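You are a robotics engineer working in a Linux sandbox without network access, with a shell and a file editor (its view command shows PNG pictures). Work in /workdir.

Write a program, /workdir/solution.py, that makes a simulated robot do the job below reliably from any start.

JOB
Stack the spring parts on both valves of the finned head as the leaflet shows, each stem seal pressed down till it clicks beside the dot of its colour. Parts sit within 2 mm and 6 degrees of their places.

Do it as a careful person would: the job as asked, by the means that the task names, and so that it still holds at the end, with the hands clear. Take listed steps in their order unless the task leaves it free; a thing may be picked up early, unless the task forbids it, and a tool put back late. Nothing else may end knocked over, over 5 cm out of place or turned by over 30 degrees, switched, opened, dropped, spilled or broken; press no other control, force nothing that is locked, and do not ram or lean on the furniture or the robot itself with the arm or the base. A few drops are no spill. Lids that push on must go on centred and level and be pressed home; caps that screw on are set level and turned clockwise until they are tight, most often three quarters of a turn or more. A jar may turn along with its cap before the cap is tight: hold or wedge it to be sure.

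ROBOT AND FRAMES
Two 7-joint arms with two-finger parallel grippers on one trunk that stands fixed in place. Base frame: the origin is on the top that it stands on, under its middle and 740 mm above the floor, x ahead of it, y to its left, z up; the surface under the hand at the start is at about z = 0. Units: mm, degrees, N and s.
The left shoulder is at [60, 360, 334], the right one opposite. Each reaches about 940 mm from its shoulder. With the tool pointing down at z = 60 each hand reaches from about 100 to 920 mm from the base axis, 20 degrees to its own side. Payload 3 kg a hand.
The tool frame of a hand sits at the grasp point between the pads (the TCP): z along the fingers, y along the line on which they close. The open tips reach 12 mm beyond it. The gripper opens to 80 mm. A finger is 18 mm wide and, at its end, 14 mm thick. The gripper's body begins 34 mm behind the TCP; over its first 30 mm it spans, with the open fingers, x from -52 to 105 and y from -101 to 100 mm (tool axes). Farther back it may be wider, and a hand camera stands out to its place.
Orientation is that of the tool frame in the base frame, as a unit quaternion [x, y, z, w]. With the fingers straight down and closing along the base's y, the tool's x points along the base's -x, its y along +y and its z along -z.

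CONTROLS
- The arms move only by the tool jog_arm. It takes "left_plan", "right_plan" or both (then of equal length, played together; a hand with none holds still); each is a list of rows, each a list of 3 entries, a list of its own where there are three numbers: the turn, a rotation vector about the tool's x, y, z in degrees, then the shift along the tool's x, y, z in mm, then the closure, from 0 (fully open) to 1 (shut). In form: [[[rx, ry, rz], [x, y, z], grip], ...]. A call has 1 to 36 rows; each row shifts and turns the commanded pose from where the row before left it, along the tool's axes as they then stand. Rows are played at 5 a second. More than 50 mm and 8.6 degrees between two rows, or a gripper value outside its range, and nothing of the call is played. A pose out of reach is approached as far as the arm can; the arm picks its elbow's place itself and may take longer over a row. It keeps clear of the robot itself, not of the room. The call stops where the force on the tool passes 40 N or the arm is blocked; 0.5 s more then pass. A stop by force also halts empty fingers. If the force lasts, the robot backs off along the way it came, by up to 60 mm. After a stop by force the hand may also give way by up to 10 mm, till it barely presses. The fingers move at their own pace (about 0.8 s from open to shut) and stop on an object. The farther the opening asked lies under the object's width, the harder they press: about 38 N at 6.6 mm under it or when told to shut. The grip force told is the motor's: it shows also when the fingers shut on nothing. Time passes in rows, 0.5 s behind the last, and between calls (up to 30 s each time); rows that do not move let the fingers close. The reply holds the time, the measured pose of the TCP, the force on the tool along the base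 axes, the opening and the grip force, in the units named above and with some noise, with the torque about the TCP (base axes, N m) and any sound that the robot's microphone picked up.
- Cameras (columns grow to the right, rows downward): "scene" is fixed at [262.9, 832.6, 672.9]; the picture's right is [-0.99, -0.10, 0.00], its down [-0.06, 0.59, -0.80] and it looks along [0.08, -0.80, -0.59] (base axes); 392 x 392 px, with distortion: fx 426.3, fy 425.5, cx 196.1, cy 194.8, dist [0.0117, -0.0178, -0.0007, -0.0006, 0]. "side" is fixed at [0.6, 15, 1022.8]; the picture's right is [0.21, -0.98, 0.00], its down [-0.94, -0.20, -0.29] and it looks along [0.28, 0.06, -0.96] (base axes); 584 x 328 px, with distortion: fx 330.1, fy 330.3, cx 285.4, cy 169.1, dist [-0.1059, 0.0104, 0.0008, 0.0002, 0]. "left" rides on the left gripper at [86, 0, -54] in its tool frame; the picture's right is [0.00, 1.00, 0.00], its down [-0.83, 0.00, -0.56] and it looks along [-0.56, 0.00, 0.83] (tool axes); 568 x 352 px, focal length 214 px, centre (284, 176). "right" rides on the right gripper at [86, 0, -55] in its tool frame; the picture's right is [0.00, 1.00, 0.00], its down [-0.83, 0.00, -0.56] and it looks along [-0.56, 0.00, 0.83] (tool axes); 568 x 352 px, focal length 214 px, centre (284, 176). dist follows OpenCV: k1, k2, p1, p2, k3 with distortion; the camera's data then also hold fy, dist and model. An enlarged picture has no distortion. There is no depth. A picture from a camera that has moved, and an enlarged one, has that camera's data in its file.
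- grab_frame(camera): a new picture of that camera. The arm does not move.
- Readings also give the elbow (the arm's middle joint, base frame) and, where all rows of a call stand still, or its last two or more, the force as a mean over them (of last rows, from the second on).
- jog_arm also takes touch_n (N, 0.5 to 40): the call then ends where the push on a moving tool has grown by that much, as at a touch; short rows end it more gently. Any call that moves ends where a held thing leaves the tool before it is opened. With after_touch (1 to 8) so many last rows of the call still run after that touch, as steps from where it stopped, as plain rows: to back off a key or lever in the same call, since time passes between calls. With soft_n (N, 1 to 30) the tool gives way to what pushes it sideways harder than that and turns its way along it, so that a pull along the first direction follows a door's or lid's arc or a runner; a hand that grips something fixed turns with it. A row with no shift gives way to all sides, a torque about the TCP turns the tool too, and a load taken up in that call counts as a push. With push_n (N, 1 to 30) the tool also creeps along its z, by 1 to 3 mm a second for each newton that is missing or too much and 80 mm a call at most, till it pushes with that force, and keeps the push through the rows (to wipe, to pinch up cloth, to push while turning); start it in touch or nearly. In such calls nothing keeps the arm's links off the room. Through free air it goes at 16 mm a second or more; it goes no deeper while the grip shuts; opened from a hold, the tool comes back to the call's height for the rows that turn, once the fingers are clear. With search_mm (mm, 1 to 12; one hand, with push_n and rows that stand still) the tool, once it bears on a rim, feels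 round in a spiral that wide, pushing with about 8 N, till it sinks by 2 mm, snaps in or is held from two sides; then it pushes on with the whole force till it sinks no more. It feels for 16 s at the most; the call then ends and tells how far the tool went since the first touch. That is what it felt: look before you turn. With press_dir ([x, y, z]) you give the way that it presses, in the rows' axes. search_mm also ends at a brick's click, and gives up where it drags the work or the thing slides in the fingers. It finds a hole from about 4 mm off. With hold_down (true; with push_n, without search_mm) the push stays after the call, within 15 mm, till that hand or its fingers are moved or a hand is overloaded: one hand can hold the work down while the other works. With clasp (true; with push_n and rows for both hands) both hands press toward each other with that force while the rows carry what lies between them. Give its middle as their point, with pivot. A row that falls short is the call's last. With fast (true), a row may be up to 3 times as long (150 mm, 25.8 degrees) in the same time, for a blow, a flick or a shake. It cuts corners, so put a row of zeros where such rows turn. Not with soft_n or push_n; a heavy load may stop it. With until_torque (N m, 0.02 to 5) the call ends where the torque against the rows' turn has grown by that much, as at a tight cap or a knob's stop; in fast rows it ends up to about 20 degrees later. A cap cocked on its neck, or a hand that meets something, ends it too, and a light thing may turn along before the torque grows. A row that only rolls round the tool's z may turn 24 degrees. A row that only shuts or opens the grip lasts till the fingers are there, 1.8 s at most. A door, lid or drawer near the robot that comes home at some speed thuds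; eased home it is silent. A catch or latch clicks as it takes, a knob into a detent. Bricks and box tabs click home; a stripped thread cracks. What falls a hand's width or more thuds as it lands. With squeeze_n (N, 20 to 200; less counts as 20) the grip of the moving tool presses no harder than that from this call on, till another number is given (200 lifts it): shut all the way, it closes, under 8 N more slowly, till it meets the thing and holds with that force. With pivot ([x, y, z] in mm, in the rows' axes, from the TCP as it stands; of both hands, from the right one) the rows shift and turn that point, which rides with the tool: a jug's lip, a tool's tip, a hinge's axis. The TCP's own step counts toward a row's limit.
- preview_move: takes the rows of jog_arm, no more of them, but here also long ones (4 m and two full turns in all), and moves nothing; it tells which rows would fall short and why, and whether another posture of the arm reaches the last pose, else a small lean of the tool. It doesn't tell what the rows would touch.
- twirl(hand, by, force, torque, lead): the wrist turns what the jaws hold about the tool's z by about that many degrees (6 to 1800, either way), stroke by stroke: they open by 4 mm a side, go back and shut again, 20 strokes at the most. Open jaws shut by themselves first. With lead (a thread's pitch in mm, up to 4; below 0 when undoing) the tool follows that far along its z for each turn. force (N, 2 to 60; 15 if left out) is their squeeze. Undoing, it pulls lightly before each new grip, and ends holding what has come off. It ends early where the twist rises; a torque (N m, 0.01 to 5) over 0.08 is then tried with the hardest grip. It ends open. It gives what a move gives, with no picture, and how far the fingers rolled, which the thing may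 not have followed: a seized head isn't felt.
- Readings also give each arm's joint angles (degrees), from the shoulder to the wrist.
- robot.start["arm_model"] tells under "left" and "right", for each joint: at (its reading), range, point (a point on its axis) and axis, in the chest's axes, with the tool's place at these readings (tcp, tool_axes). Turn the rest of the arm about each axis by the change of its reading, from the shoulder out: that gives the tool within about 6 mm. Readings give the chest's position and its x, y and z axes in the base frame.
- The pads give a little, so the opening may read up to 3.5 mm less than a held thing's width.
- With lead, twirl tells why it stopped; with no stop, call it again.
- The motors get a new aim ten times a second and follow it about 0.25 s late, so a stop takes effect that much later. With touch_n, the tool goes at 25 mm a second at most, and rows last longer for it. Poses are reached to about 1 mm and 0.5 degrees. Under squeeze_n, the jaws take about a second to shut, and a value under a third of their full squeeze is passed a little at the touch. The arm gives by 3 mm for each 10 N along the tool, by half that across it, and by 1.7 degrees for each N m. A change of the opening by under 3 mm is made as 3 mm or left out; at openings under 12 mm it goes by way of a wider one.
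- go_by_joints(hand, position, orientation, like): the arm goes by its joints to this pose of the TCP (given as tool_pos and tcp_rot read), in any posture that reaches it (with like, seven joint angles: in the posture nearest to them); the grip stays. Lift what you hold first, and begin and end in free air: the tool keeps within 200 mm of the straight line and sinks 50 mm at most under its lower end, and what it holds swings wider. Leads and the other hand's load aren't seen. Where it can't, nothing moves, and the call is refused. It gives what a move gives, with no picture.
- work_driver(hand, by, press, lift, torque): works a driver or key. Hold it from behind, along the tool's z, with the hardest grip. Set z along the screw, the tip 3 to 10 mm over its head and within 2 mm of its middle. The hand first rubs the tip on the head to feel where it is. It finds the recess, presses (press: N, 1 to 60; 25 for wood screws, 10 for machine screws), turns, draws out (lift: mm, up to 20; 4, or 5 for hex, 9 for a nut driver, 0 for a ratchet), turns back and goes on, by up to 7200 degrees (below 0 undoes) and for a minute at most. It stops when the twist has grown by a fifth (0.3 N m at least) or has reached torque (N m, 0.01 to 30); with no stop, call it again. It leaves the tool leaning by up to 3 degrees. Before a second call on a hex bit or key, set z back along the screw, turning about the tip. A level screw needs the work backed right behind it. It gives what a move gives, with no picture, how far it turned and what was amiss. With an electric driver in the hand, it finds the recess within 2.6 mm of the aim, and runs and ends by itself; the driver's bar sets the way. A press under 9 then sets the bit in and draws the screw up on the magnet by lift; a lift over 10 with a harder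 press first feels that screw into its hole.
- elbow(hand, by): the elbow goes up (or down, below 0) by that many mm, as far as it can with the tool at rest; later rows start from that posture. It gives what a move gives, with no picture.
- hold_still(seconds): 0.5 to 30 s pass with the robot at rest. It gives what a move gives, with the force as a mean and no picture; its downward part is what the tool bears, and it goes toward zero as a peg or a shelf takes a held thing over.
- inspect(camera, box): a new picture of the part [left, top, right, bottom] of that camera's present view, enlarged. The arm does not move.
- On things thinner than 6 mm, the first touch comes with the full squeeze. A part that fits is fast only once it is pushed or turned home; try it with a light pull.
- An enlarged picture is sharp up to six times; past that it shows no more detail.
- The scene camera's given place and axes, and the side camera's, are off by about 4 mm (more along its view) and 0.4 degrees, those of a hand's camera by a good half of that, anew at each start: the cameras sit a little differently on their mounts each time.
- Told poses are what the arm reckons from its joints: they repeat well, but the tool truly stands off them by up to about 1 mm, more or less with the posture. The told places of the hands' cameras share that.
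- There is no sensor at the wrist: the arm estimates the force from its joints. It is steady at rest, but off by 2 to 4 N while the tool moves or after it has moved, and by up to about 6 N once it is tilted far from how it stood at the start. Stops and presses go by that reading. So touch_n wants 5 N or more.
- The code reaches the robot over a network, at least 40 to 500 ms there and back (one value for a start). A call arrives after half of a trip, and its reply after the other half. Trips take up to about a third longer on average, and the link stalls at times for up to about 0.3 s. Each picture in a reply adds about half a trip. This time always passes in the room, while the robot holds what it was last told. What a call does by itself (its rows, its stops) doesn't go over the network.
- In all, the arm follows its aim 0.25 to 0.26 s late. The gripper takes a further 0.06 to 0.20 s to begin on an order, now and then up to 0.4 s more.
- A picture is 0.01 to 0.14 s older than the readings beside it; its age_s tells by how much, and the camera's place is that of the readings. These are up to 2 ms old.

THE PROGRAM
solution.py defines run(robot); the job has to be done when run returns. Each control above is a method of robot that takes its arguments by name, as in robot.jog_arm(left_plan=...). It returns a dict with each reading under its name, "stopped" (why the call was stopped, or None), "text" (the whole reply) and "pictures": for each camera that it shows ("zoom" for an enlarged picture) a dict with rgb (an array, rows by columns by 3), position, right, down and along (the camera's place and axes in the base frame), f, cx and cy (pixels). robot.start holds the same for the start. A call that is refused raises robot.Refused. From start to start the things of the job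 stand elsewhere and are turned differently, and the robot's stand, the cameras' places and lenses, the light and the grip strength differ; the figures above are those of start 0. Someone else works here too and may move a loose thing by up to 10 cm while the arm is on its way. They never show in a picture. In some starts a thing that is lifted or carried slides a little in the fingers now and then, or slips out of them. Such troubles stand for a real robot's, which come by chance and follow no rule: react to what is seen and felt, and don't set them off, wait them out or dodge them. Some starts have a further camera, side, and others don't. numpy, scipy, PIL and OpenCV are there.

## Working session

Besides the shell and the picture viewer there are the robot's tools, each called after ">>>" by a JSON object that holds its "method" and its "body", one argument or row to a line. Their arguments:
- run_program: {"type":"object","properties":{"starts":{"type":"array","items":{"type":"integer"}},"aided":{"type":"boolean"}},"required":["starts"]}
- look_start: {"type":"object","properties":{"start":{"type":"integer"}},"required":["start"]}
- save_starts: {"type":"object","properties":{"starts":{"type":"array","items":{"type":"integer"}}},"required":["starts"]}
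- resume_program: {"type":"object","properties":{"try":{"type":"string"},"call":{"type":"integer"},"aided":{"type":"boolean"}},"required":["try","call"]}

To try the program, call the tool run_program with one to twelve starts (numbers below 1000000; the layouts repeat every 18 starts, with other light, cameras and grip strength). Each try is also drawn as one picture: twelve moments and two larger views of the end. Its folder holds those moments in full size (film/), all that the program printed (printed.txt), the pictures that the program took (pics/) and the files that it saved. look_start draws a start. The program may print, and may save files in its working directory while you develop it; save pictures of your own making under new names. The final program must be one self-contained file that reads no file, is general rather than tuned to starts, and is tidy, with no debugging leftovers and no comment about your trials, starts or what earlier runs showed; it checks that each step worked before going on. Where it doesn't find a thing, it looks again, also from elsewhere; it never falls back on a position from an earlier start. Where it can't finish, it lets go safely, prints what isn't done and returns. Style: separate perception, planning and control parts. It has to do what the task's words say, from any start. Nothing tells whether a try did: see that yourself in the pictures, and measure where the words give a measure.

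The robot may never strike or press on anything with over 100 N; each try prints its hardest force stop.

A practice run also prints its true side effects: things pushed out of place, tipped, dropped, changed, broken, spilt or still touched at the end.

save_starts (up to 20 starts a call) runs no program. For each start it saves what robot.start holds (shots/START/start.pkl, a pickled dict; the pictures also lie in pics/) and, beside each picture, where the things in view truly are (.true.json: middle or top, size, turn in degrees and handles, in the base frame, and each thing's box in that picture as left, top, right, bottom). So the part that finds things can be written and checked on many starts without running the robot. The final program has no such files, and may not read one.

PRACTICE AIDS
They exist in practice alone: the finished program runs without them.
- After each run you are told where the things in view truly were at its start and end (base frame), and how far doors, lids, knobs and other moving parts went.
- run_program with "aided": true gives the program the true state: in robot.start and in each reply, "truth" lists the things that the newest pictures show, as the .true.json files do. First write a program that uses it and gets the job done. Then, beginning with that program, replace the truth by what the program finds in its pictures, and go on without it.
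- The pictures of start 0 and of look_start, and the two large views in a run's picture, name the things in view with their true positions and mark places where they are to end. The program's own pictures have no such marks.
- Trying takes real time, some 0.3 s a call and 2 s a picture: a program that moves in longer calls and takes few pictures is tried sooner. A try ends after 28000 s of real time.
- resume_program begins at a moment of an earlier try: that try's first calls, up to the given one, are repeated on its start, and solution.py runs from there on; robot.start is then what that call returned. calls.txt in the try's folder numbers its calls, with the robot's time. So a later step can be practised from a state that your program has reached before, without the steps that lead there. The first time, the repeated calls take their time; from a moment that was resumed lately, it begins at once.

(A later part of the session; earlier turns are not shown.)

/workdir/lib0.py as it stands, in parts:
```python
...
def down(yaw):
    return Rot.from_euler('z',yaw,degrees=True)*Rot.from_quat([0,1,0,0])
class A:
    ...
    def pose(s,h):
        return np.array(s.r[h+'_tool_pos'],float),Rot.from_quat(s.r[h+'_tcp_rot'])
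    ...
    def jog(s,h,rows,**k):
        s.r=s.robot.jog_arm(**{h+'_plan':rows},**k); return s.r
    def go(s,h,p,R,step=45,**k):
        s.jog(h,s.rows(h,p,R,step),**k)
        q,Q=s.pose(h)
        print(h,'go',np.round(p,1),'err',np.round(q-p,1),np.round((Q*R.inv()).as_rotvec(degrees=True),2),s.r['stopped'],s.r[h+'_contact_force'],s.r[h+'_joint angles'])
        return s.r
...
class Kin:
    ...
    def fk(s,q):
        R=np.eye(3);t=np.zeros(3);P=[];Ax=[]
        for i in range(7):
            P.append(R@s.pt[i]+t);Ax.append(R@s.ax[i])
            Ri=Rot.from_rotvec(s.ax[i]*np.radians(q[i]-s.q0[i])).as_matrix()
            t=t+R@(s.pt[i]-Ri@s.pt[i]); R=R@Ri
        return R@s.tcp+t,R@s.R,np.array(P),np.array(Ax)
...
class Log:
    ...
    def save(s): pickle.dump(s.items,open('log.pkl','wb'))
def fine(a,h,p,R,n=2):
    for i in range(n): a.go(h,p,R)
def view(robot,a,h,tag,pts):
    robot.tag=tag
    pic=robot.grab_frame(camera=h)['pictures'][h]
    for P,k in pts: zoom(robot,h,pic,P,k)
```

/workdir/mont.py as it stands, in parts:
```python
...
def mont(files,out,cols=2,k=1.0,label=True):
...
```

>>> {"method": "run_program", "body": {
  "starts": [1]
}}

```text
start 1: the program ran to its end; ended at 75 s after 80 calls; force stops 0; side effects: none; picture: runs/007_start1/film.png
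truly, at the start (base frame, mm): finned head middle [283.0, -3.0, 54.0], turned 54.0 degrees; spring seat middle [272.0, 155.0, 16.0], turned -90.0 degrees; inner spring middle [259.0, -226.0, 23.0], turned -93.0 degrees; outer spring middle [255.0, -295.0, 25.0], turned -93.0 degrees; spring retainer middle [272.0, 265.0, 16.0], turned -90.0 degrees; spring seat middle [328.0, 155.0, 16.0], turned -90.0 degrees; inner spring middle [315.0, -229.0, 23.0], turned -93.0 degrees; outer spring middle [311.0, -298.0, 25.0], turned -93.0 degrees; spring retainer middle [328.0, 265.0, 16.0], turned -90.0 degrees; green stem seal middle [272.0, 210.0, 11.0], turned -90.0 degrees; red stem seal middle [328.0, 210.0, 11.0], turned -90.0 degrees; spring leaflet middle [556.0, -34.0, 133.0], turned -75.0 degrees
truly, at the end (base frame, mm): finned head middle [216.0, -37.0, 54.0], turned 54.0 degrees; spring seat middle [272.0, 155.0, 16.0], turned -90.0 degrees; inner spring middle [259.0, -226.0, 23.0], turned -93.0 degrees; outer spring middle [255.0, -295.0, 25.0], turned -93.0 degrees; spring retainer middle [272.0, 265.0, 16.0], turned -90.0 degrees; spring seat middle [328.0, 155.0, 16.0], turned -90.0 degrees; inner spring middle [315.0, -229.0, 23.0], turned -93.0 degrees; outer spring middle [311.0, -298.0, 25.0], turned -93.0 degrees; spring retainer middle [328.0, 265.0, 16.0], turned -90.0 degrees; spring tray middle [285.0, -262.0, 8.0], turned -93.0 degrees; spring leaflet middle [556.0, -34.0, 133.0], turned -75.0 degrees
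 ] [ 0.11 -0.57  0.23] None [0.6, -0.7, -2.1] [53.9, 38.8, 15.2, 112.4, -19.7, 30.9, 82.6]
right go [272. 210. 123.] err [-0.8 -0.1  0.1] [0.23 0.   0.34] None [-0.1, -1.1, -1.3] [50.6, 28.3, 19.6, 114.5, -14.4, 39.2, 78.9]
right go [272. 265. 127.] err [ 1.4  0.2 -0.2] [-0.34  0.23 -0.34] None [-0.1, -1.5, -1.5] [54.3, 35.8, 18.8, 100.8, -14.9, 46.3, 80.6]
right go [352. 265.  77.] err [-1.   0.5  0.4] [ 0.11 -0.11 -0.11] None [0.4, -1.6, -1.3] [51.3, 45.0, 16.0, 92.6, -16.1, 44.6, 74.5]
right go [272. 265.  39.] err [ 0.1 -0.7  0.3] [0.23 0.   0.23] None [-0.4, -0.5, -0.7] [56.9, 44.8, 15.3, 99.9, -17.6, 37.5, 81.8]
right go [272. 265. 127.] err [ 0.   0.  -0.8] [-0.23  0.11 -0.34] None [-1.4, -1.2, -2.0] [54.0, 35.7, 19.2, 101.2, -15.5, 45.9, 81.1]
right go [330 -20 330] err [1.8 0.4 0. ] [0.   0.   0.23] None [-0.2, -0.9, -1.2] [35.3, -19.8, 15.2, 139.4, 5.8, 59.9, 46.5]
right go [ 520 -400  480] err [ 0.5  0.2 -0.8] [0.   0.   0.23] None [0.2, -1.3, -0.4] [17.6, -18.9, -19.0, 116.0, -6.1, 82.1, 0.2]
left go [330   0 330] err [ 2.2  0.2 -0.4] [-0.11  0.11  0.23] None [1.5, 0.2, -0.6] [16.8, -19.8, 33.9, 136.5, 12.6, 60.6, 43.0]
left go [ 315. -229.  153.] err [ 0.6  0.2 -1. ] [0.57 0.   0.  ] None [2.1, 1.2, 0.5] [34.9, 34.4, 35.2, 104.8, -25.7, 49.5, 82.6]
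left go [ 315. -309.  113.] err [-1.1 -0.6  1.6] [-0.32 -0.32 -0.4 ] None [1.1, 1.8, -1.3] [36.3, 55.0, 44.3, 83.4, -42.2, 58.6, 0.2]
left go [ 315. -229.  113.] err [-0.2  0.5 -0.3] [-0.11  0.    0.34] None [1.5, 0.0, -0.2] [36.1, 38.1, 33.1, 105.4, -28.5, 44.8, 84.6]
left go [ 315. -229.   63.] err [-0.3  0.5 -0.2] [-0.11  0.11 -0.23] None [1.0, -0.2, 0.5] [38.6, 43.4, 29.8, 104.2, -31.3, 40.8, 85.7]
left go [ 315. -229.  153.] err [-0.1 -0.9  0.5] [ 0.23 -0.11  0.34] None [2.5, 0.1, -0.3] [35.7, 33.9, 34.3, 105.0, -25.0, 48.9, 82.6]
left go [ 311. -298.  155.] err [ 0.4  0.5 -0.8] [ 0.11  0.23 -0.11] None [2.4, 0.5, 0.2] [42.6, 44.1, 33.5, 87.9, -27.3, 56.5, 83.9]
left go [ 311. -378.  115.] err [-1.2 -0.7  0.1] [ 0.   -0.16 -0.08] None [1.6, -0.2, -0.7] [50.0, 66.3, 40.3, 56.9, -39.7, 68.5, -4.5]
left go [ 311. -298.  115.] err [ 0.6 -0.3  0.4] [-0.34 -0.11  0.23] None [1.4, -1.9, -0.5] [43.4, 47.5, 32.0, 88.2, -29.4, 52.4, 85.3]
left go [ 311. -298.   65.] err [ 0.1  0.1 -0.8] [ 0.23  0.46 -0.11] None [3.0, 0.1, 0.5] [45.3, 52.6, 29.6, 86.5, -30.7, 49.5, 85.4]
left go [ 311. -298.  155.] err [-0.8  0.7  0.5] [-0.11 -0.23  0.  ] None [2.8, -0.5, -0.7] [42.4, 43.8, 33.7, 88.4, -27.8, 56.2, 84.4]
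```

```bash
cd /workdir; head -12 runs/007_start1/printed.txt | cut -c1-100; cat > rl.py <<'E'
import pickle,glob,os,cv2,numpy as np,json
def load(run):
    d=glob.glob(f'/workdir/runs/{int(run):03d}_*')[0]
    items=pickle.load(open(d+'/log.pkl','rb'))
    files=[f for f in sorted(glob.glob(d+'/pics/*.png')) if not os.path.basename(f).startswith('000')]
    out=[];i=0;last=None
    for n,k,r,tag in items:
        if 'left_tool_pos' in r: last=r
        for c,p in r['pics'].items():
            p=dict(p); p['file']=files[i]; p['rgb']=cv2.imread(files[i])[:,:,::-1].copy(); p['tag']=tag; p['cam']=k.get('camera'); p['kind']=c; p['r']=last; i+=1
            out.append(p)
    assert i==len(files),(i,len(files))
    return items,out
E
python3 -c "
import rl,mont
it,P=rl.load(7)
print([(i,p['tag'],p['kind']) for i,p in enumerate(P)])
print(it[5][2].keys(), it[7][0], it[7][2].keys())
mont.mont([p['file'] for p in P if p['kind']!='zoom'][:6]+[p['file'] for p in P[22:] if p['kind']=='zoom'],'v/a.png',4,0.8)
"
```

```text
left go [612.3 284.5 420. ] err [-0.5  0.1  0.3] [-0.   -0.11 -0.  ] None [2.1, -0.6, -1.9] [4.2, -1
right go [531.  -99.9 420. ] err [-0.5  0.1  0.5] [ 0.   -0.11  0.  ] None [-0.3, -2.2, -0.4] [23.0,
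left go [520 400 480] err [-0.6  0.5  0.1] [-0.11 -0.11 -0.11] None [2.5, -0.8, -0.3] [-1.1, -18.0, 
right go [330 -20 330] err [-0.1 -0.9 -0.5] [-0.11 -0.23 -0.11] None [-1.5, -1.8, -0.6] [32.2, -20.6
right go [283.  -3. 135.] err [-0.3  0.7  0.7] [-0.11  0.   -0.11] None [0.8, -0.5, -0.9] [32.2, 1.0
right go [283.  -3. 135.] err [ 0.2  0.1 -0.3] [0. 0. 0.] None [0.1, -0.5, -0.5] [32.1, 1.1, 25.7, 1
right go [283.  -3. 135.] err [ 0.1  0.2 -0.2] [0. 0. 0.] None [0.0, -0.5, -0.5] [32.2, 1.1, 25.7, 1
right go [283.  -3. 135.] err [-0.4 -0.3 -0.1] [0.06 0.41 0.16] None [-0.3, -0.7, 0.1] [31.3, 1.0, 2
right go [283.  -3. 135.] err [ 0.2  0.3 -0.1] [ 0.16  0.01 -0.02] None [0.2, -1.5, -1.7] [30.4, 1.1
right go [283.  -3. 135.] err [-0.1 -0.2 -0.2] [ 0.13 -0.39  0.34] None [-0.1, -1.9, -1.3] [29.6, 1.
right go [283.  -3. 135.] err [0.  0.  0.3] [-0.15  0.21  0.04] None [0.3, -1.3, -0.5] [28.7, 1.0, 2
right go [283.  -3. 200.] err [-0.3 -0.5  0.2] [ 0.09 -0.07 -0.76] None [0.0, -0.9, -1.4] [25.3, -11
[(0, 'head0', 'right'), (1, 'head0', 'zoom'), (2, 'head0', 'zoom'), (3, 'head0', 'zoom'), (4, 'head50', 'right'), (5, 'head50', 'zoom'), (6, 'head50', 'zoom'), (7, 'head50', 'zoom'), (8, 'head100', 'right'), (9, 'head100', 'zoom'), (10, 'head100', 'zoom'), (11, 'head100', 'zoom'), (12, 'head150', 'right'), (13, 'head150', 'zoom'), (14, 'head150', 'zoom'), (15, 'head150', 'zoom'), (16, 'head200', 'right'), (17, 'head200', 'zoom'), (18, 'head200', 'zoom'), (19, 'head200', 'zoom'), (20, 'headtop', 'right'), (21, 'headtop', 'zoom'), (22, 'seattop', 'right'), (23, 'seattop', 'zoom'), (24, 'seatobl', 'right'), (25, 'seatobl', 'zoom'), (26, 'sealtop', 'right'), (27, 'sealtop', 'zoom'), (28, 'sealobl', 'right'), (29, 'sealobl', 'zoom'), (30, 'rettop', 'right'), (31, 'rettop', 'zoom'), (32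, 'retobl', 'right'), (33, 'retobl', 'zoom'), (34, 'innertop', 'left'), (35, 'innertop', 'zoom'), (36, 'innerobl', 'left'), (37, 'innerobl', 'zoom'), (38, 'outertop', 'left'), (39, 'outertop', 'zoom'), (40, 'outerobl', 'left'), (41, 'outerobl', 'zoom')]
dict_keys(['stopped', 'text', 'time', 'left_tool_pos', 'left_tcp_rot', 'left_contact_force', 'left_ft_torque', 'left_grip_width', 'left_gripper_force', 'left_joint angles', 'left_elbow', 'right_tool_pos', 'right_tcp_rot', 'right_contact_force', 'right_ft_torque', 'right_grip_width', 'right_gripper_force', 'right_joint angles', 'right_elbow', "right joints allow a turn about the tool's z of", 'chest position', 'chest axes', 'pics']) grab_frame dict_keys(['stopped', 'text', 'taken', 'pics'])
```

View /workdir/v/a.png

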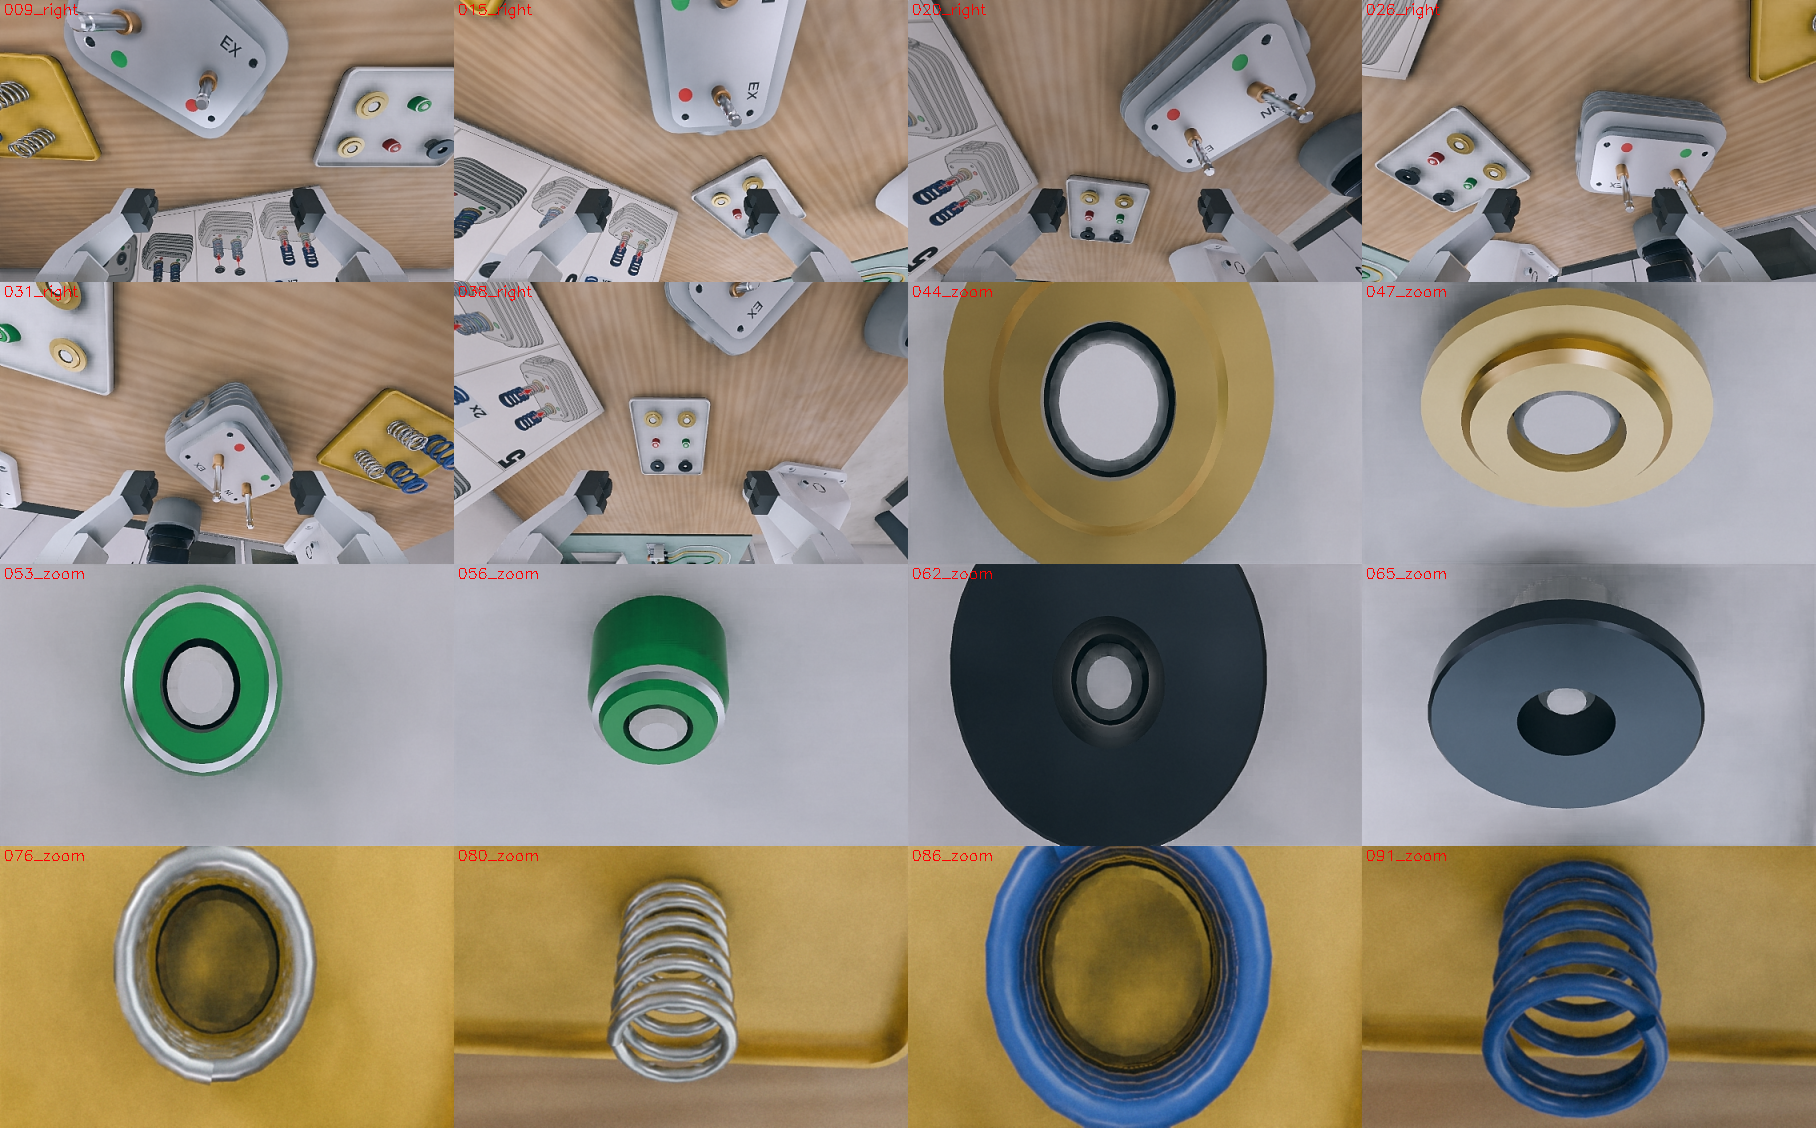

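```bash
cd /workdir; cat >> lib0.py <<'E'
def truth(robot,name,cam):
    r=robot.grab_frame(camera=cam)
    return [t for t in r['truth'] if t['name']==name]
E
sed -i "s/        print(h,'go',/        0 and print(h,'go',/" lib0.py
cat lib0.py > solution.py; cat >> solution.py <<'E'
def run(robot):
    robot=Log(robot)
    a=A(robot)
    for h in ('left','right'):
        p,R=a.pose(h); a.go(h,[p[0],p[1],420],R)
    a.go('left',[520,400,480],down(0))
    for h,sg in (('right',1),('left',-1)):
        a.go(h,[300,-20,330],down(0))
        a.go(h,[280,-20,200],down(0))
        robot.tag='x'
        t=truth(robot,'finned head',h)[0]
        c=np.array(t['centre'])*[1,1,0]; u=np.array([np.cos(np.radians(t['yaw'])),np.sin(np.radians(t['yaw'])),0])
        print(t)
        for y in (0,50,100,150,200):
            fine(a,h,c+[0,0,135],down(y*sg),1)
            view(robot,a,h,f'{h}{y}',[(c+[0,0,70],2.2)]+([(c+29*u+[0,0,88],4),(c-29*u+[0,0,88],4)] if h=='right' else []))
        for y in (180,90,0):
            R=down(y*sg)
            a.go(h,c+[0,0,170]-R.apply([65,0,0]),R)
            view(robot,a,h,f'{h}top{y}',[(c+[0,0,60],2.5)])
        a.go(h,[330,-20,330],down(0))
        a.go(h,[520,-400*sg,480],down(0))
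    robot.save()
E
```

```text
(no output)
```

>>> {"method": "run_program", "body": {
  "starts": [2],
  "aided": true
}}

```text
start 2: the program ran to its end; ended at 70 s after 71 calls; force stops 0; side effects: none; picture: runs/008_start2/film.png
truly, at the start (base frame, mm): finned head middle [314.0, 0.0, 54.0], turned -151.0 degrees; spring seat middle [272.0, 155.0, 16.0], turned -90.0 degrees; inner spring middle [270.0, -237.0, 23.0], turned -80.0 degrees; outer spring middle [282.0, -306.0, 25.0], turned -80.0 degrees; spring retainer middle [272.0, 265.0, 16.0], turned -90.0 degrees; spring seat middle [328.0, 155.0, 16.0], turned -90.0 degrees; inner spring middle [325.0, -227.0, 23.0], turned -80.0 degrees; outer spring middle [337.0, -296.0, 25.0], turned -80.0 degrees; spring retainer middle [328.0, 265.0, 16.0], turned -90.0 degrees; green stem seal middle [272.0, 210.0, 11.0], turned -90.0 degrees; red stem seal middle [328.0, 210.0, 11.0], turned -90.0 degrees; spring leaflet middle [548.0, -49.0, 133.0], turned -88.0 degrees; spring tray middle [304.0, -267.0, 8.0], turned -80.0 degrees; seal tray middle [300.0, 210.0, 9.0], turned -90.0 degrees
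truly, at the end (base frame, mm): finned head middle [314.0, 0.0, 54.0], turned -151.0 degrees; spring seat middle [272.0, 155.0, 16.0], turned -90.0 degrees; inner spring middle [270.0, -237.0, 23.0], turned -80.0 degrees; outer spring middle [282.0, -306.0, 25.0], turned -80.0 degrees; spring retainer middle [272.0, 265.0, 16.0], turned -90.0 degrees; spring seat middle [328.0, 155.0, 16.0], turned -90.0 degrees; inner spring middle [325.0, -227.0, 23.0], turned -80.0 degrees; outer spring middle [337.0, -296.0, 25.0], turned -80.0 degrees; spring retainer middle [328.0, 265.0, 16.0], turned -90.0 degrees; green stem seal middle [272.0, 210.0, 11.0], turned -90.0 degrees; red stem seal middle [328.0, 210.0, 11.0], turned -90.0 degrees
{'name': 'finned head', 'centre': [314.0, 0.0, 54.0], 'size': [150.0, 120.0, 107.0], 'yaw': -151.0, 'tilt': 0, 'foot_top_z': [0.0, 107.0]}
{'name': 'finned head', 'centre': [314.0, 0.0, 54.0], 'size': [150.0, 120.0, 107.0], 'yaw': -151.0, 'tilt': 0, 'foot_top_z': [0.0, 107.0]}
```

```bash
cd /workdir; python3 -c "
import rl,mont
it,P=rl.load(8)
Z=[p for p in P if p['kind']=='zoom']
print([(i,p['tag']) for i,p in enumerate(Z)])
mont.mont([p['file'] for p in Z[:18]],'v/a.png',3,0.9)
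"
```

```text
[(0, 'right0'), (1, 'right0'), (2, 'right0'), (3, 'right50'), (4, 'right50'), (5, 'right50'), (6, 'right100'), (7, 'right100'), (8, 'right100'), (9, 'right150'), (10, 'right150'), (11, 'right150'), (12, 'right200'), (13, 'right200'), (14, 'right200'), (15, 'righttop180'), (16, 'righttop90'), (17, 'righttop0'), (18, 'left0'), (19, 'left50'), (20, 'left100'), (21, 'left150'), (22, 'left200'), (23, 'lefttop180'), (24, 'lefttop90'), (25, 'lefttop0')]
```

View /workdir/v/a.png

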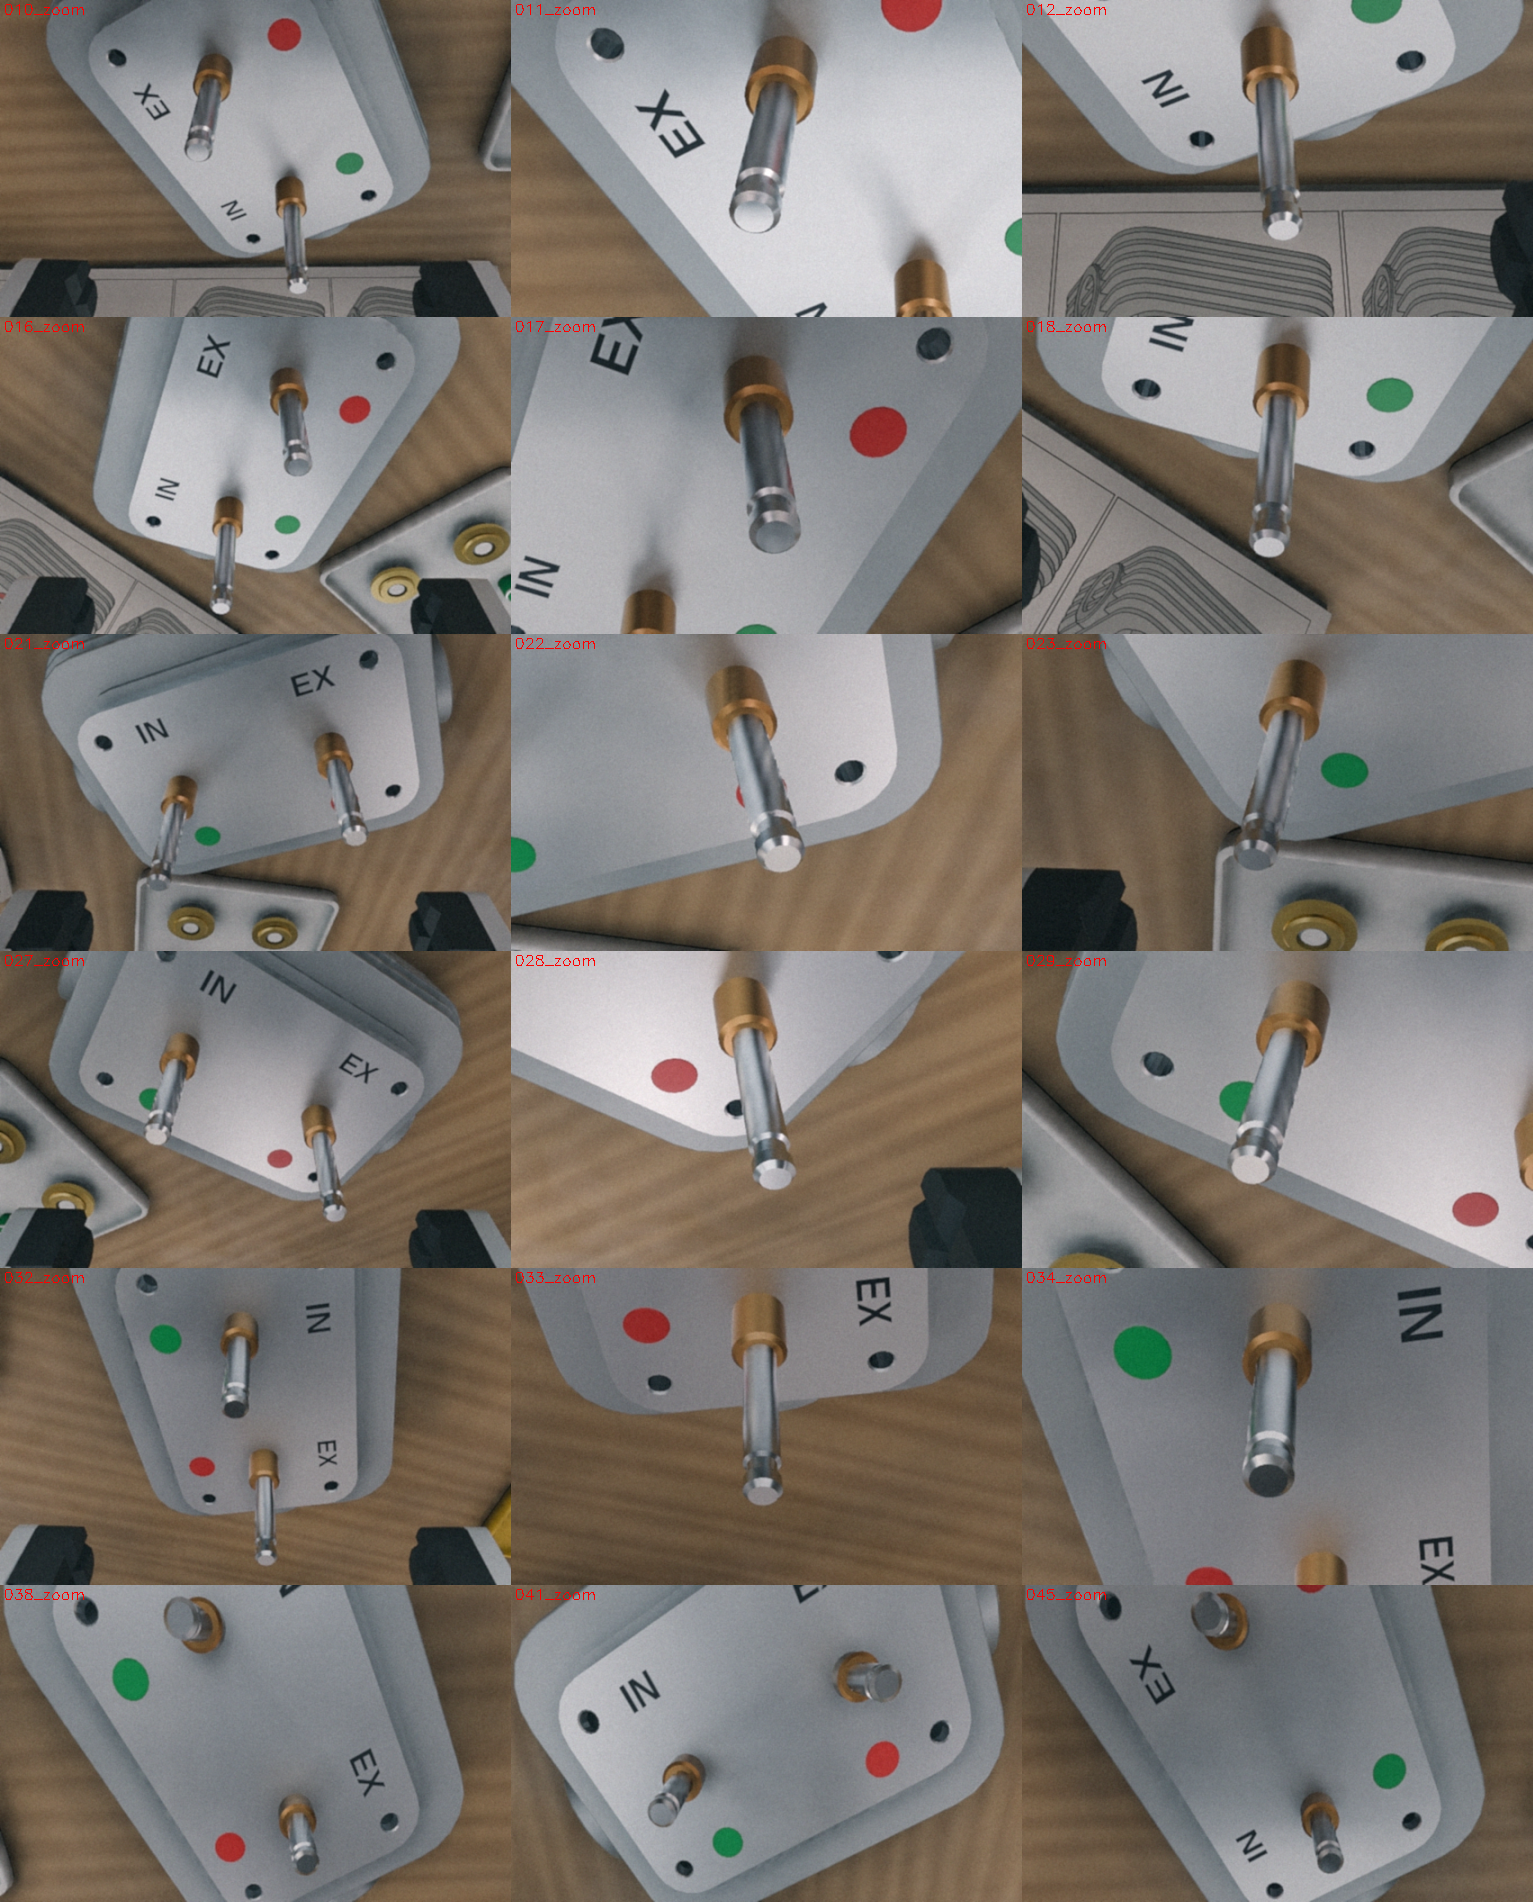

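```bash
cd /workdir; cat > geo.py <<'E'
import numpy as np, cv2
from scipy.spatial.transform import Rotation as Rot
from scipy.optimize import least_squares
from scipy.ndimage import map_coordinates
def camR(p):
    M=np.array([p['right'],p['down'],p['along']]).T
    U,_,Vt=np.linalg.svd(M); return U@Vt
def cam(p,m):
    R=camR(p); return p['position']+R@m[:3], R@Rot.from_rotvec(m[3:6],degrees=True).as_matrix()
def project(p,m,P):
    t,R=cam(p,m); d=(P-t)@R
    return np.stack([p['cx']+p['f']*d[...,0]/d[...,2]-.5,p['cy']+p['f']*d[...,1]/d[...,2]-.5],-1)
def back(p,m,uv,z):
    t,R=cam(p,m); uv=np.array(uv,float)
    d=np.stack([(uv[...,0]+.5-p['cx'])/p['f'],(uv[...,1]+.5-p['cy'])/p['f'],np.ones(uv.shape[:-1])],-1)@R.T
    return t+d*((z-t[2])/d[...,2])[...,None]
def sample(img,uv):
    return cv2.remap(img,uv[...,0].astype(np.float32),uv[...,1].astype(np.float32),cv2.INTER_CUBIC,borderMode=cv2.BORDER_REPLICATE)
def edges(img,uv,n,rng,sign=0):
    s=np.arange(-rng-1,rng+1.01,.25)
    prof=sample(img,uv[:,None]+s[None,:,None]*n[:,None])
    g=(prof[:,8:]-prof[:,:-8])/2; s=s[4:-4]
    g=np.linalg.norm(g,axis=2) if g.ndim==3 else (g*sign if sign else np.abs(g))
    i=np.clip(g.argmax(1),1,len(s)-2); k=np.arange(len(i))
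    a,b,c=g[k,i-1],g[k,i],g[k,i+1]
    off=s[i]+.25*np.clip(.5*(a-c)/np.minimum(a-2*b+c,-1e-6),-1,1)
    ok=(uv[:,0]>3)&(uv[:,0]<img.shape[1]-4)&(uv[:,1]>3)&(uv[:,1]<img.shape[0]-4)
    return off,b*ok
def circ(c,r,n=48):
    a=np.arange(n)*2*np.pi/n
    return np.array(c)+r*np.stack([np.cos(a),np.sin(a),0*a],1)
def normals(uv):
    t=np.roll(uv,-1,0)-np.roll(uv,1,0); n=np.stack([t[:,1],-t[:,0]],1); n/=np.linalg.norm(n,axis=1)[:,None]
    return n*np.sign(((uv-uv.mean(0))*n).sum())
def Rz(a): return Rot.from_euler('z',a,degrees=True).as_matrix()
E
cat > t_ba.py <<'E'
from geo import *
import rl,sys,mont
it,P=rl.load(8)
for hand in ('right','left'):
    Z=[p for p in P if p['kind']=='zoom' and p['cam']==hand]
    # initial: centroids
    obs=[]
    for p in Z:
        im=p['rgb'].astype(np.float32); r,g,b=im[...,0],im[...,1],im[...,2]
        p['rg']=cv2.GaussianBlur(r-g,(0,0),.8)
        for j,mask in enumerate(((r-g>50)&(abs(g-b)<20),(g-r>35))):
            n,lab,st,ce=cv2.connectedComponentsWithStats(mask.astype(np.uint8))
            for i in range(1,n):
                if st[i,4]<200: continue
                pts=np.argwhere(lab==i)[:,::-1]; W=back(p,np.zeros(6),pts,60)[:,:2]
                ev=np.sqrt(np.linalg.eigvalsh(np.cov(W.T)))*2
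                if ev[0]>0.93*ev[1] and 3.5<ev[0]<5.5: obs.append((p,j,ce[i],W.mean(0),ev))
    D=[np.r_[np.mean([o[3] for o in obs if o[1]==j],0),60] for j in (0,1)]
    def res(x): return np.r_[np.concatenate([(project(o[0],x[:6],np.r_[x[6+2*o[1]:8+2*o[1]],x[10]])-o[2])*3*214/o[0]['f'] for o in obs]),x[:3]/2.5*.3,x[3:6]/.3*.3]
    x=least_squares(res,np.r_[np.zeros(6),D[0][:2],D[1][:2],60]).x
    x=np.r_[x,4.5]
    for _ in range(3):
        E=[]
        for o in obs:
            uv=project(o[0],x[:6],circ(np.r_[x[6+2*o[1]:8+2*o[1]],x[10]],x[11])); n=normals(uv)
            off,g=edges(o[0]['rg'],uv,n,4); E.append((uv+off[:,None]*n,n))
        def res2(x,parts=False):
            r=[((project(o[0],x[:6],circ(np.r_[x[6+2*o[1]:8+2*o[1]],x[10]],x[11]))-e[0])*e[1]).sum(1)*120/o[0]['f'] for o,e in zip(obs,E)]
            return r if parts else np.r_[np.concatenate(r),x[:3]/2.5*.3,x[3:6]/.3*.3]
        x=least_squares(res2,x,loss='soft_l1',f_scale=.3).x
    print(hand,np.round(x,3),'spacing',np.linalg.norm(x[6:8]-x[8:10]))
    for o,e,r in zip(obs,E,res2(x,True)):
        d=np.linalg.lstsq(e[1],r,rcond=None)[0]
        print('  ',o[0]['tag'],o[1],np.round(d,2),np.round((r-e[1]@d).std(),3),end=';')
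    print()
    np.save(f'cal8_{hand}.npy',x)
E
python3 t_ba.py
```

```text
right [ 8.39000e-01  3.56200e+00 -4.29400e+00 -2.99000e-01 -1.80000e-01
 -9.80000e-02  2.76307e+02  9.42000e+00  3.27256e+02  3.70050e+01
  6.19900e+01  5.26400e+00] spacing 57.937116731203794
   right0 0 [-0.06  0.03] 0.043;   right0 1 [-0.12 -0.06] 0.042;   right50 0 [-0.08 -0.05] 0.047;   right50 1 [-0.11 -0.1 ] 0.049;   right50 0 [-0.03 -0.05] 0.029;   right50 1 [-0.08 -0.09] 0.029;   right100 1 [0.09 0.09] 0.048;   right100 1 [0.08 0.05] 0.029;   right150 0 [0.03 0.15] 0.053;   right150 0 [0.04 0.1 ] 0.026;   right150 0 [0.07 0.11] 0.024;   right200 0 [ 0.05 -0.07] 0.043;   right200 1 [0.08 0.02] 0.042;   right200 0 [ 0.   -0.07] 0.029;   right200 1 [ 0.03 -0.02] 0.028;   righttop180 0 [-0.06 -0.1 ] 0.045;   righttop180 1 [-0.04 -0.09] 0.043;   righttop90 0 [-0.01  0.13] 0.039;   righttop90 1 [-0.08  0.09] 0.041;   righttop0 1 [ 0.19 -0.03] 0.04;
left [-2.94700e+00  1.08900e+00  5.13000e-01  1.03000e-01 -1.60000e-02
  5.70000e-02  2.76024e+02  9.29400e+00  3.27134e+02  3.72360e+01
  5.90810e+01  5.37800e+00] spacing 58.2493619327021
   left0 0 [ 0.04 -0.04] 0.033;   left0 1 [-0.07 -0.03] 0.034;   left50 0 [-0.01  0.06] 0.034;   left50 1 [0.   0.04] 0.043;   left100 0 [ 0.12 -0.11] 0.038;   left150 0 [-0.05 -0.03] 0.037;   left200 0 [0.01 0.05] 0.038;   left200 1 [-0.09  0.05] 0.033;   lefttop180 0 [ 0.11 -0.01] 0.034;   lefttop90 0 [-0.08  0.01] 0.034;
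```

```bash
cd /workdir; cat > t_head.py <<'E'
from geo import *
import rl,sys,mont
it,P=rl.load(8)
hand='right'; x=np.load(f'cal8_{hand}.npy'); m=x[:6]
Z=[p for p in P if p['kind']=='zoom' and p['cam']==hand]
u=x[6:8]-x[8:10]; yaw=np.degrees(np.arctan2(u[1],u[0])); R=Rz(yaw); o=np.r_[(x[6:8]+x[8:10])/2,x[10]]+R@[0,26,0]
print(o,yaw)
# orthophoto of the deck
ims=[]
for p in (Z[3],Z[6],Z[16]):
    g=np.stack(np.meshgrid(np.arange(-80,80,.25)+.125,np.arange(60,-60,-.25)-.125,[0.]),-1)[:,:,0]
    im=sample(p['rgb'],project(p,m,o+g@R.T))[:,:,::-1].copy()
    for k in range(-80,81,10):
        cv2.line(im,(int((k+80)*4),0),(int((k+80)*4),479),(0,255,255) if k==0 else (200,200,0),1); cv2.line(im,(0,int((60-k)*4)),(639,int((60-k)*4)),(0,255,255) if k==0 else (200,200,0),1)
    ims.append(im)
mont.mont(ims,'v/a.png',3,1)
def fitc(c,r,rng=(10,5,3),pics=Z,arc=None):
    y=np.r_[c,r].astype(float)
    for g_ in rng:
        E=[]
        for p in pics:
            C=o+circ(y[:3],y[3])@R.T
            uv=project(p,m,C); n=normals(uv)
            if not (0<uv[:,0].mean()<568 and 0<uv[:,1].mean()<352): continue
            off,g=edges(cv2.GaussianBlur(p['rgb'].astype(np.float32),(0,0),.8),uv,n,max(2,int(g_*p['f']/860))); E.append((p,uv+off[:,None]*n,n,np.minimum(g/15,1)))
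        f=lambda y:np.concatenate([w*((project(p,m,o+circ(y[:3],y[3])@R.T)-e)*n).sum(1)*100/p['f'] for p,e,n,w in E])
        y=least_squares(f,y,loss='cauchy',f_scale=.1).x
    return np.round(y,2),np.round(np.median(abs(f(y))),3)
for sx in (1,-1):
    for z in (44,45,46,47): print('tip',z,fitc([29*sx,0,z],2.6))
    for z in (12,14): print('guide',z,fitc([29*sx,0,z],5.5,(5,3)))
    for sy in (1,-1): print('hole',fitc([47*sx,26*sy,0],3,(12,6,3)))
E
python3 t_head.py
```

```text
[314.16068827   0.34844901  61.99029598] -151.56722405445933
tip 44 (array([28.79,  0.18, 43.26,  3.41]), np.float64(0.116))
tip 45 (array([2.900e+01, 4.000e-02, 4.757e+01, 3.410e+00]), np.float64(0.088))
tip 46 (array([2.897e+01, 1.000e-02, 4.774e+01, 3.520e+00]), np.float64(0.102))
tip 47 (array([2.896e+01, 1.000e-02, 4.774e+01, 3.520e+00]), np.float64(0.1))
guide 12 (array([2.893e+01, 2.000e-02, 1.274e+01, 5.960e+00]), np.float64(0.067))
guide 14 (array([28.95,  0.  , 12.8 ,  5.95]), np.float64(0.061))
hole (array([47.9 , 26.99, -0.73,  2.97]), np.float64(0.075))
hole (array([ 47.96, -26.91,  -0.63,   2.91]), np.float64(0.072))
tip 44 (array([-29.06,   0.13,  42.9 ,   3.08]), np.float64(0.112))
tip 45 (array([-29.  ,   0.09,  44.99,   3.24]), np.float64(0.126))
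tip 46 (array([-2.903e+01,  1.000e-02,  4.776e+01,  3.470e+00]), np.float64(0.109))
tip 47 (array([-2.903e+01,  1.000e-02,  4.775e+01,  3.470e+00]), np.float64(0.11))
guide 12 (array([-2.907e+01, -2.000e-02,  1.284e+01,  5.980e+00]), np.float64(0.067))
guide 14 (array([-29.06,  -0.04,  12.9 ,   5.98]), np.float64(0.069))
hole (array([-48.05,  26.98,  -0.38,   2.9 ]), np.float64(0.076))
hole (array([-48.03, -27.  ,  -0.6 ,   3.02]), np.float64(0.103))
```

View /workdir/v/a.png

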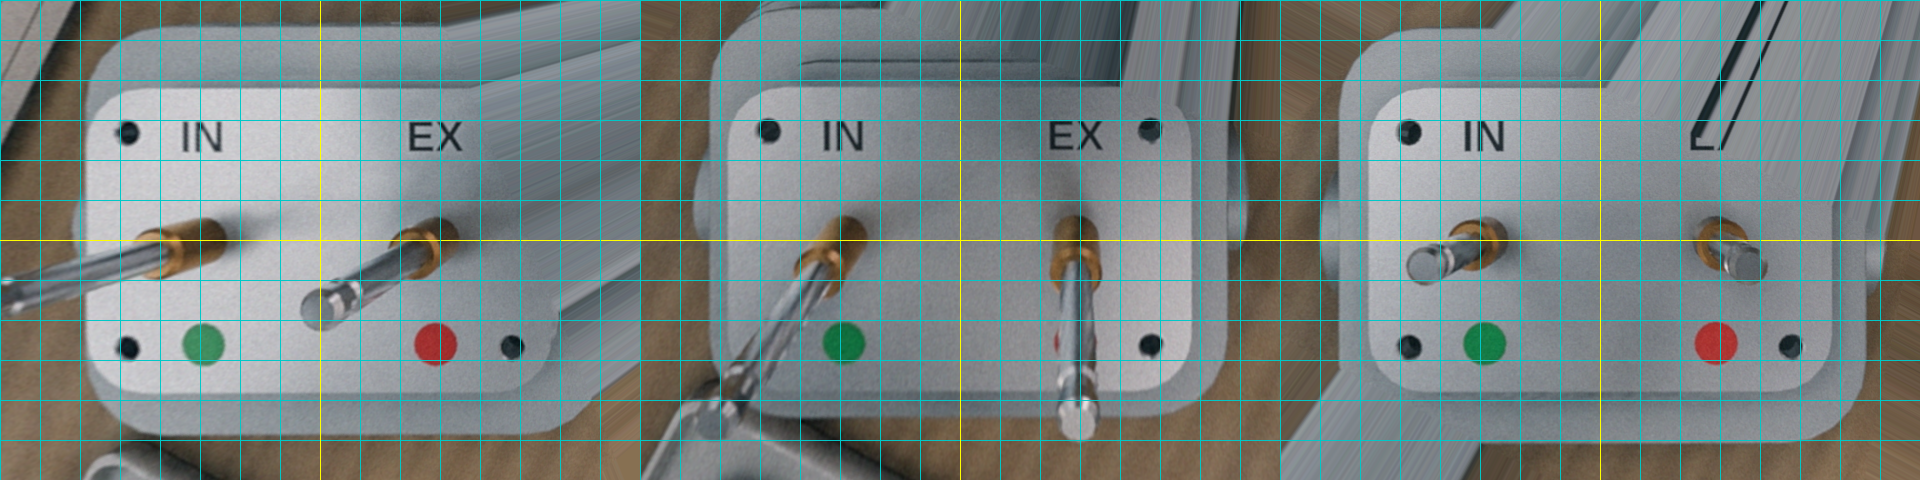

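```bash
cd /workdir; cat lib0.py > solution.py; cat >> solution.py <<'E'
def run(robot):
    robot=Log(robot)
    a=A(robot)
    K={h:Kin(robot.start,h) for h in ('left','right')}
    for h in ('left','right'):
        p,R=a.pose(h); a.go(h,[p[0],p[1],400],R)
    def park(h):
        sg=1 if h=='left' else -1
        a.go(h,[450,400*sg,480],down(0))
        p,R,_,_=K[h].fk([20,-30,-20,110,-10,100,0])
        a.r=robot.go_by_joints(hand=h,position=list(p),orientation=list(Rot.from_matrix(R).as_quat()),like=[20,-30,-20,110,-10,100,0])
    park('left')
    for h,sg in (('right',1),('left',-1)):
        a.go(h,[290,0,360],Rot.from_euler('y',12,degrees=True)*down(0))
        robot.tag=h+'survey'
        r=robot.grab_frame(camera=h); open('truth.txt','a').write(repr(r['truth'])+'\n')
        if h=='right':
            robot.inspect(camera=h,box=[0,0,379,235]);robot.inspect(camera=h,box=[189,0,568,235])
        a.go(h,[280,-20,220],down(0))
        robot.tag='x'
        t=truth(robot,'finned head',h)[0]
        c=np.array(t['centre'])*[1,1,0]; R=Rot.from_euler('z',t['yaw'],degrees=True)
        for y in (0,70,140,200):
            Q=down(y*sg)
            a.go(h,c+R.apply([0,-26,150])-Q.apply([30,0,0])*(y==70),Q)
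            view(robot,a,h,f'{h}{y}',[(c+R.apply([0,-26,58]),3)])
        a.go(h,[300,-20,250],down(0))
        for g in (0,.6,1):
            a.jog(h,[[[0,0,0],[0,0,0],g]]); robot.tag=f'{h}finger{g}'
            if g==0:
                robot.inspect(camera=h,box=[125,222,245,296]); robot.inspect(camera=h,box=[323,222,443,296])
            else: robot.inspect(camera=h,box=[214,216,354,303])
        a.jog(h,[[[0,0,0],[0,0,0],0]])
        a.go(h,[330,-20,380],down(0))
        park(h)
    robot.save()
E
```

```text
(no output)
```

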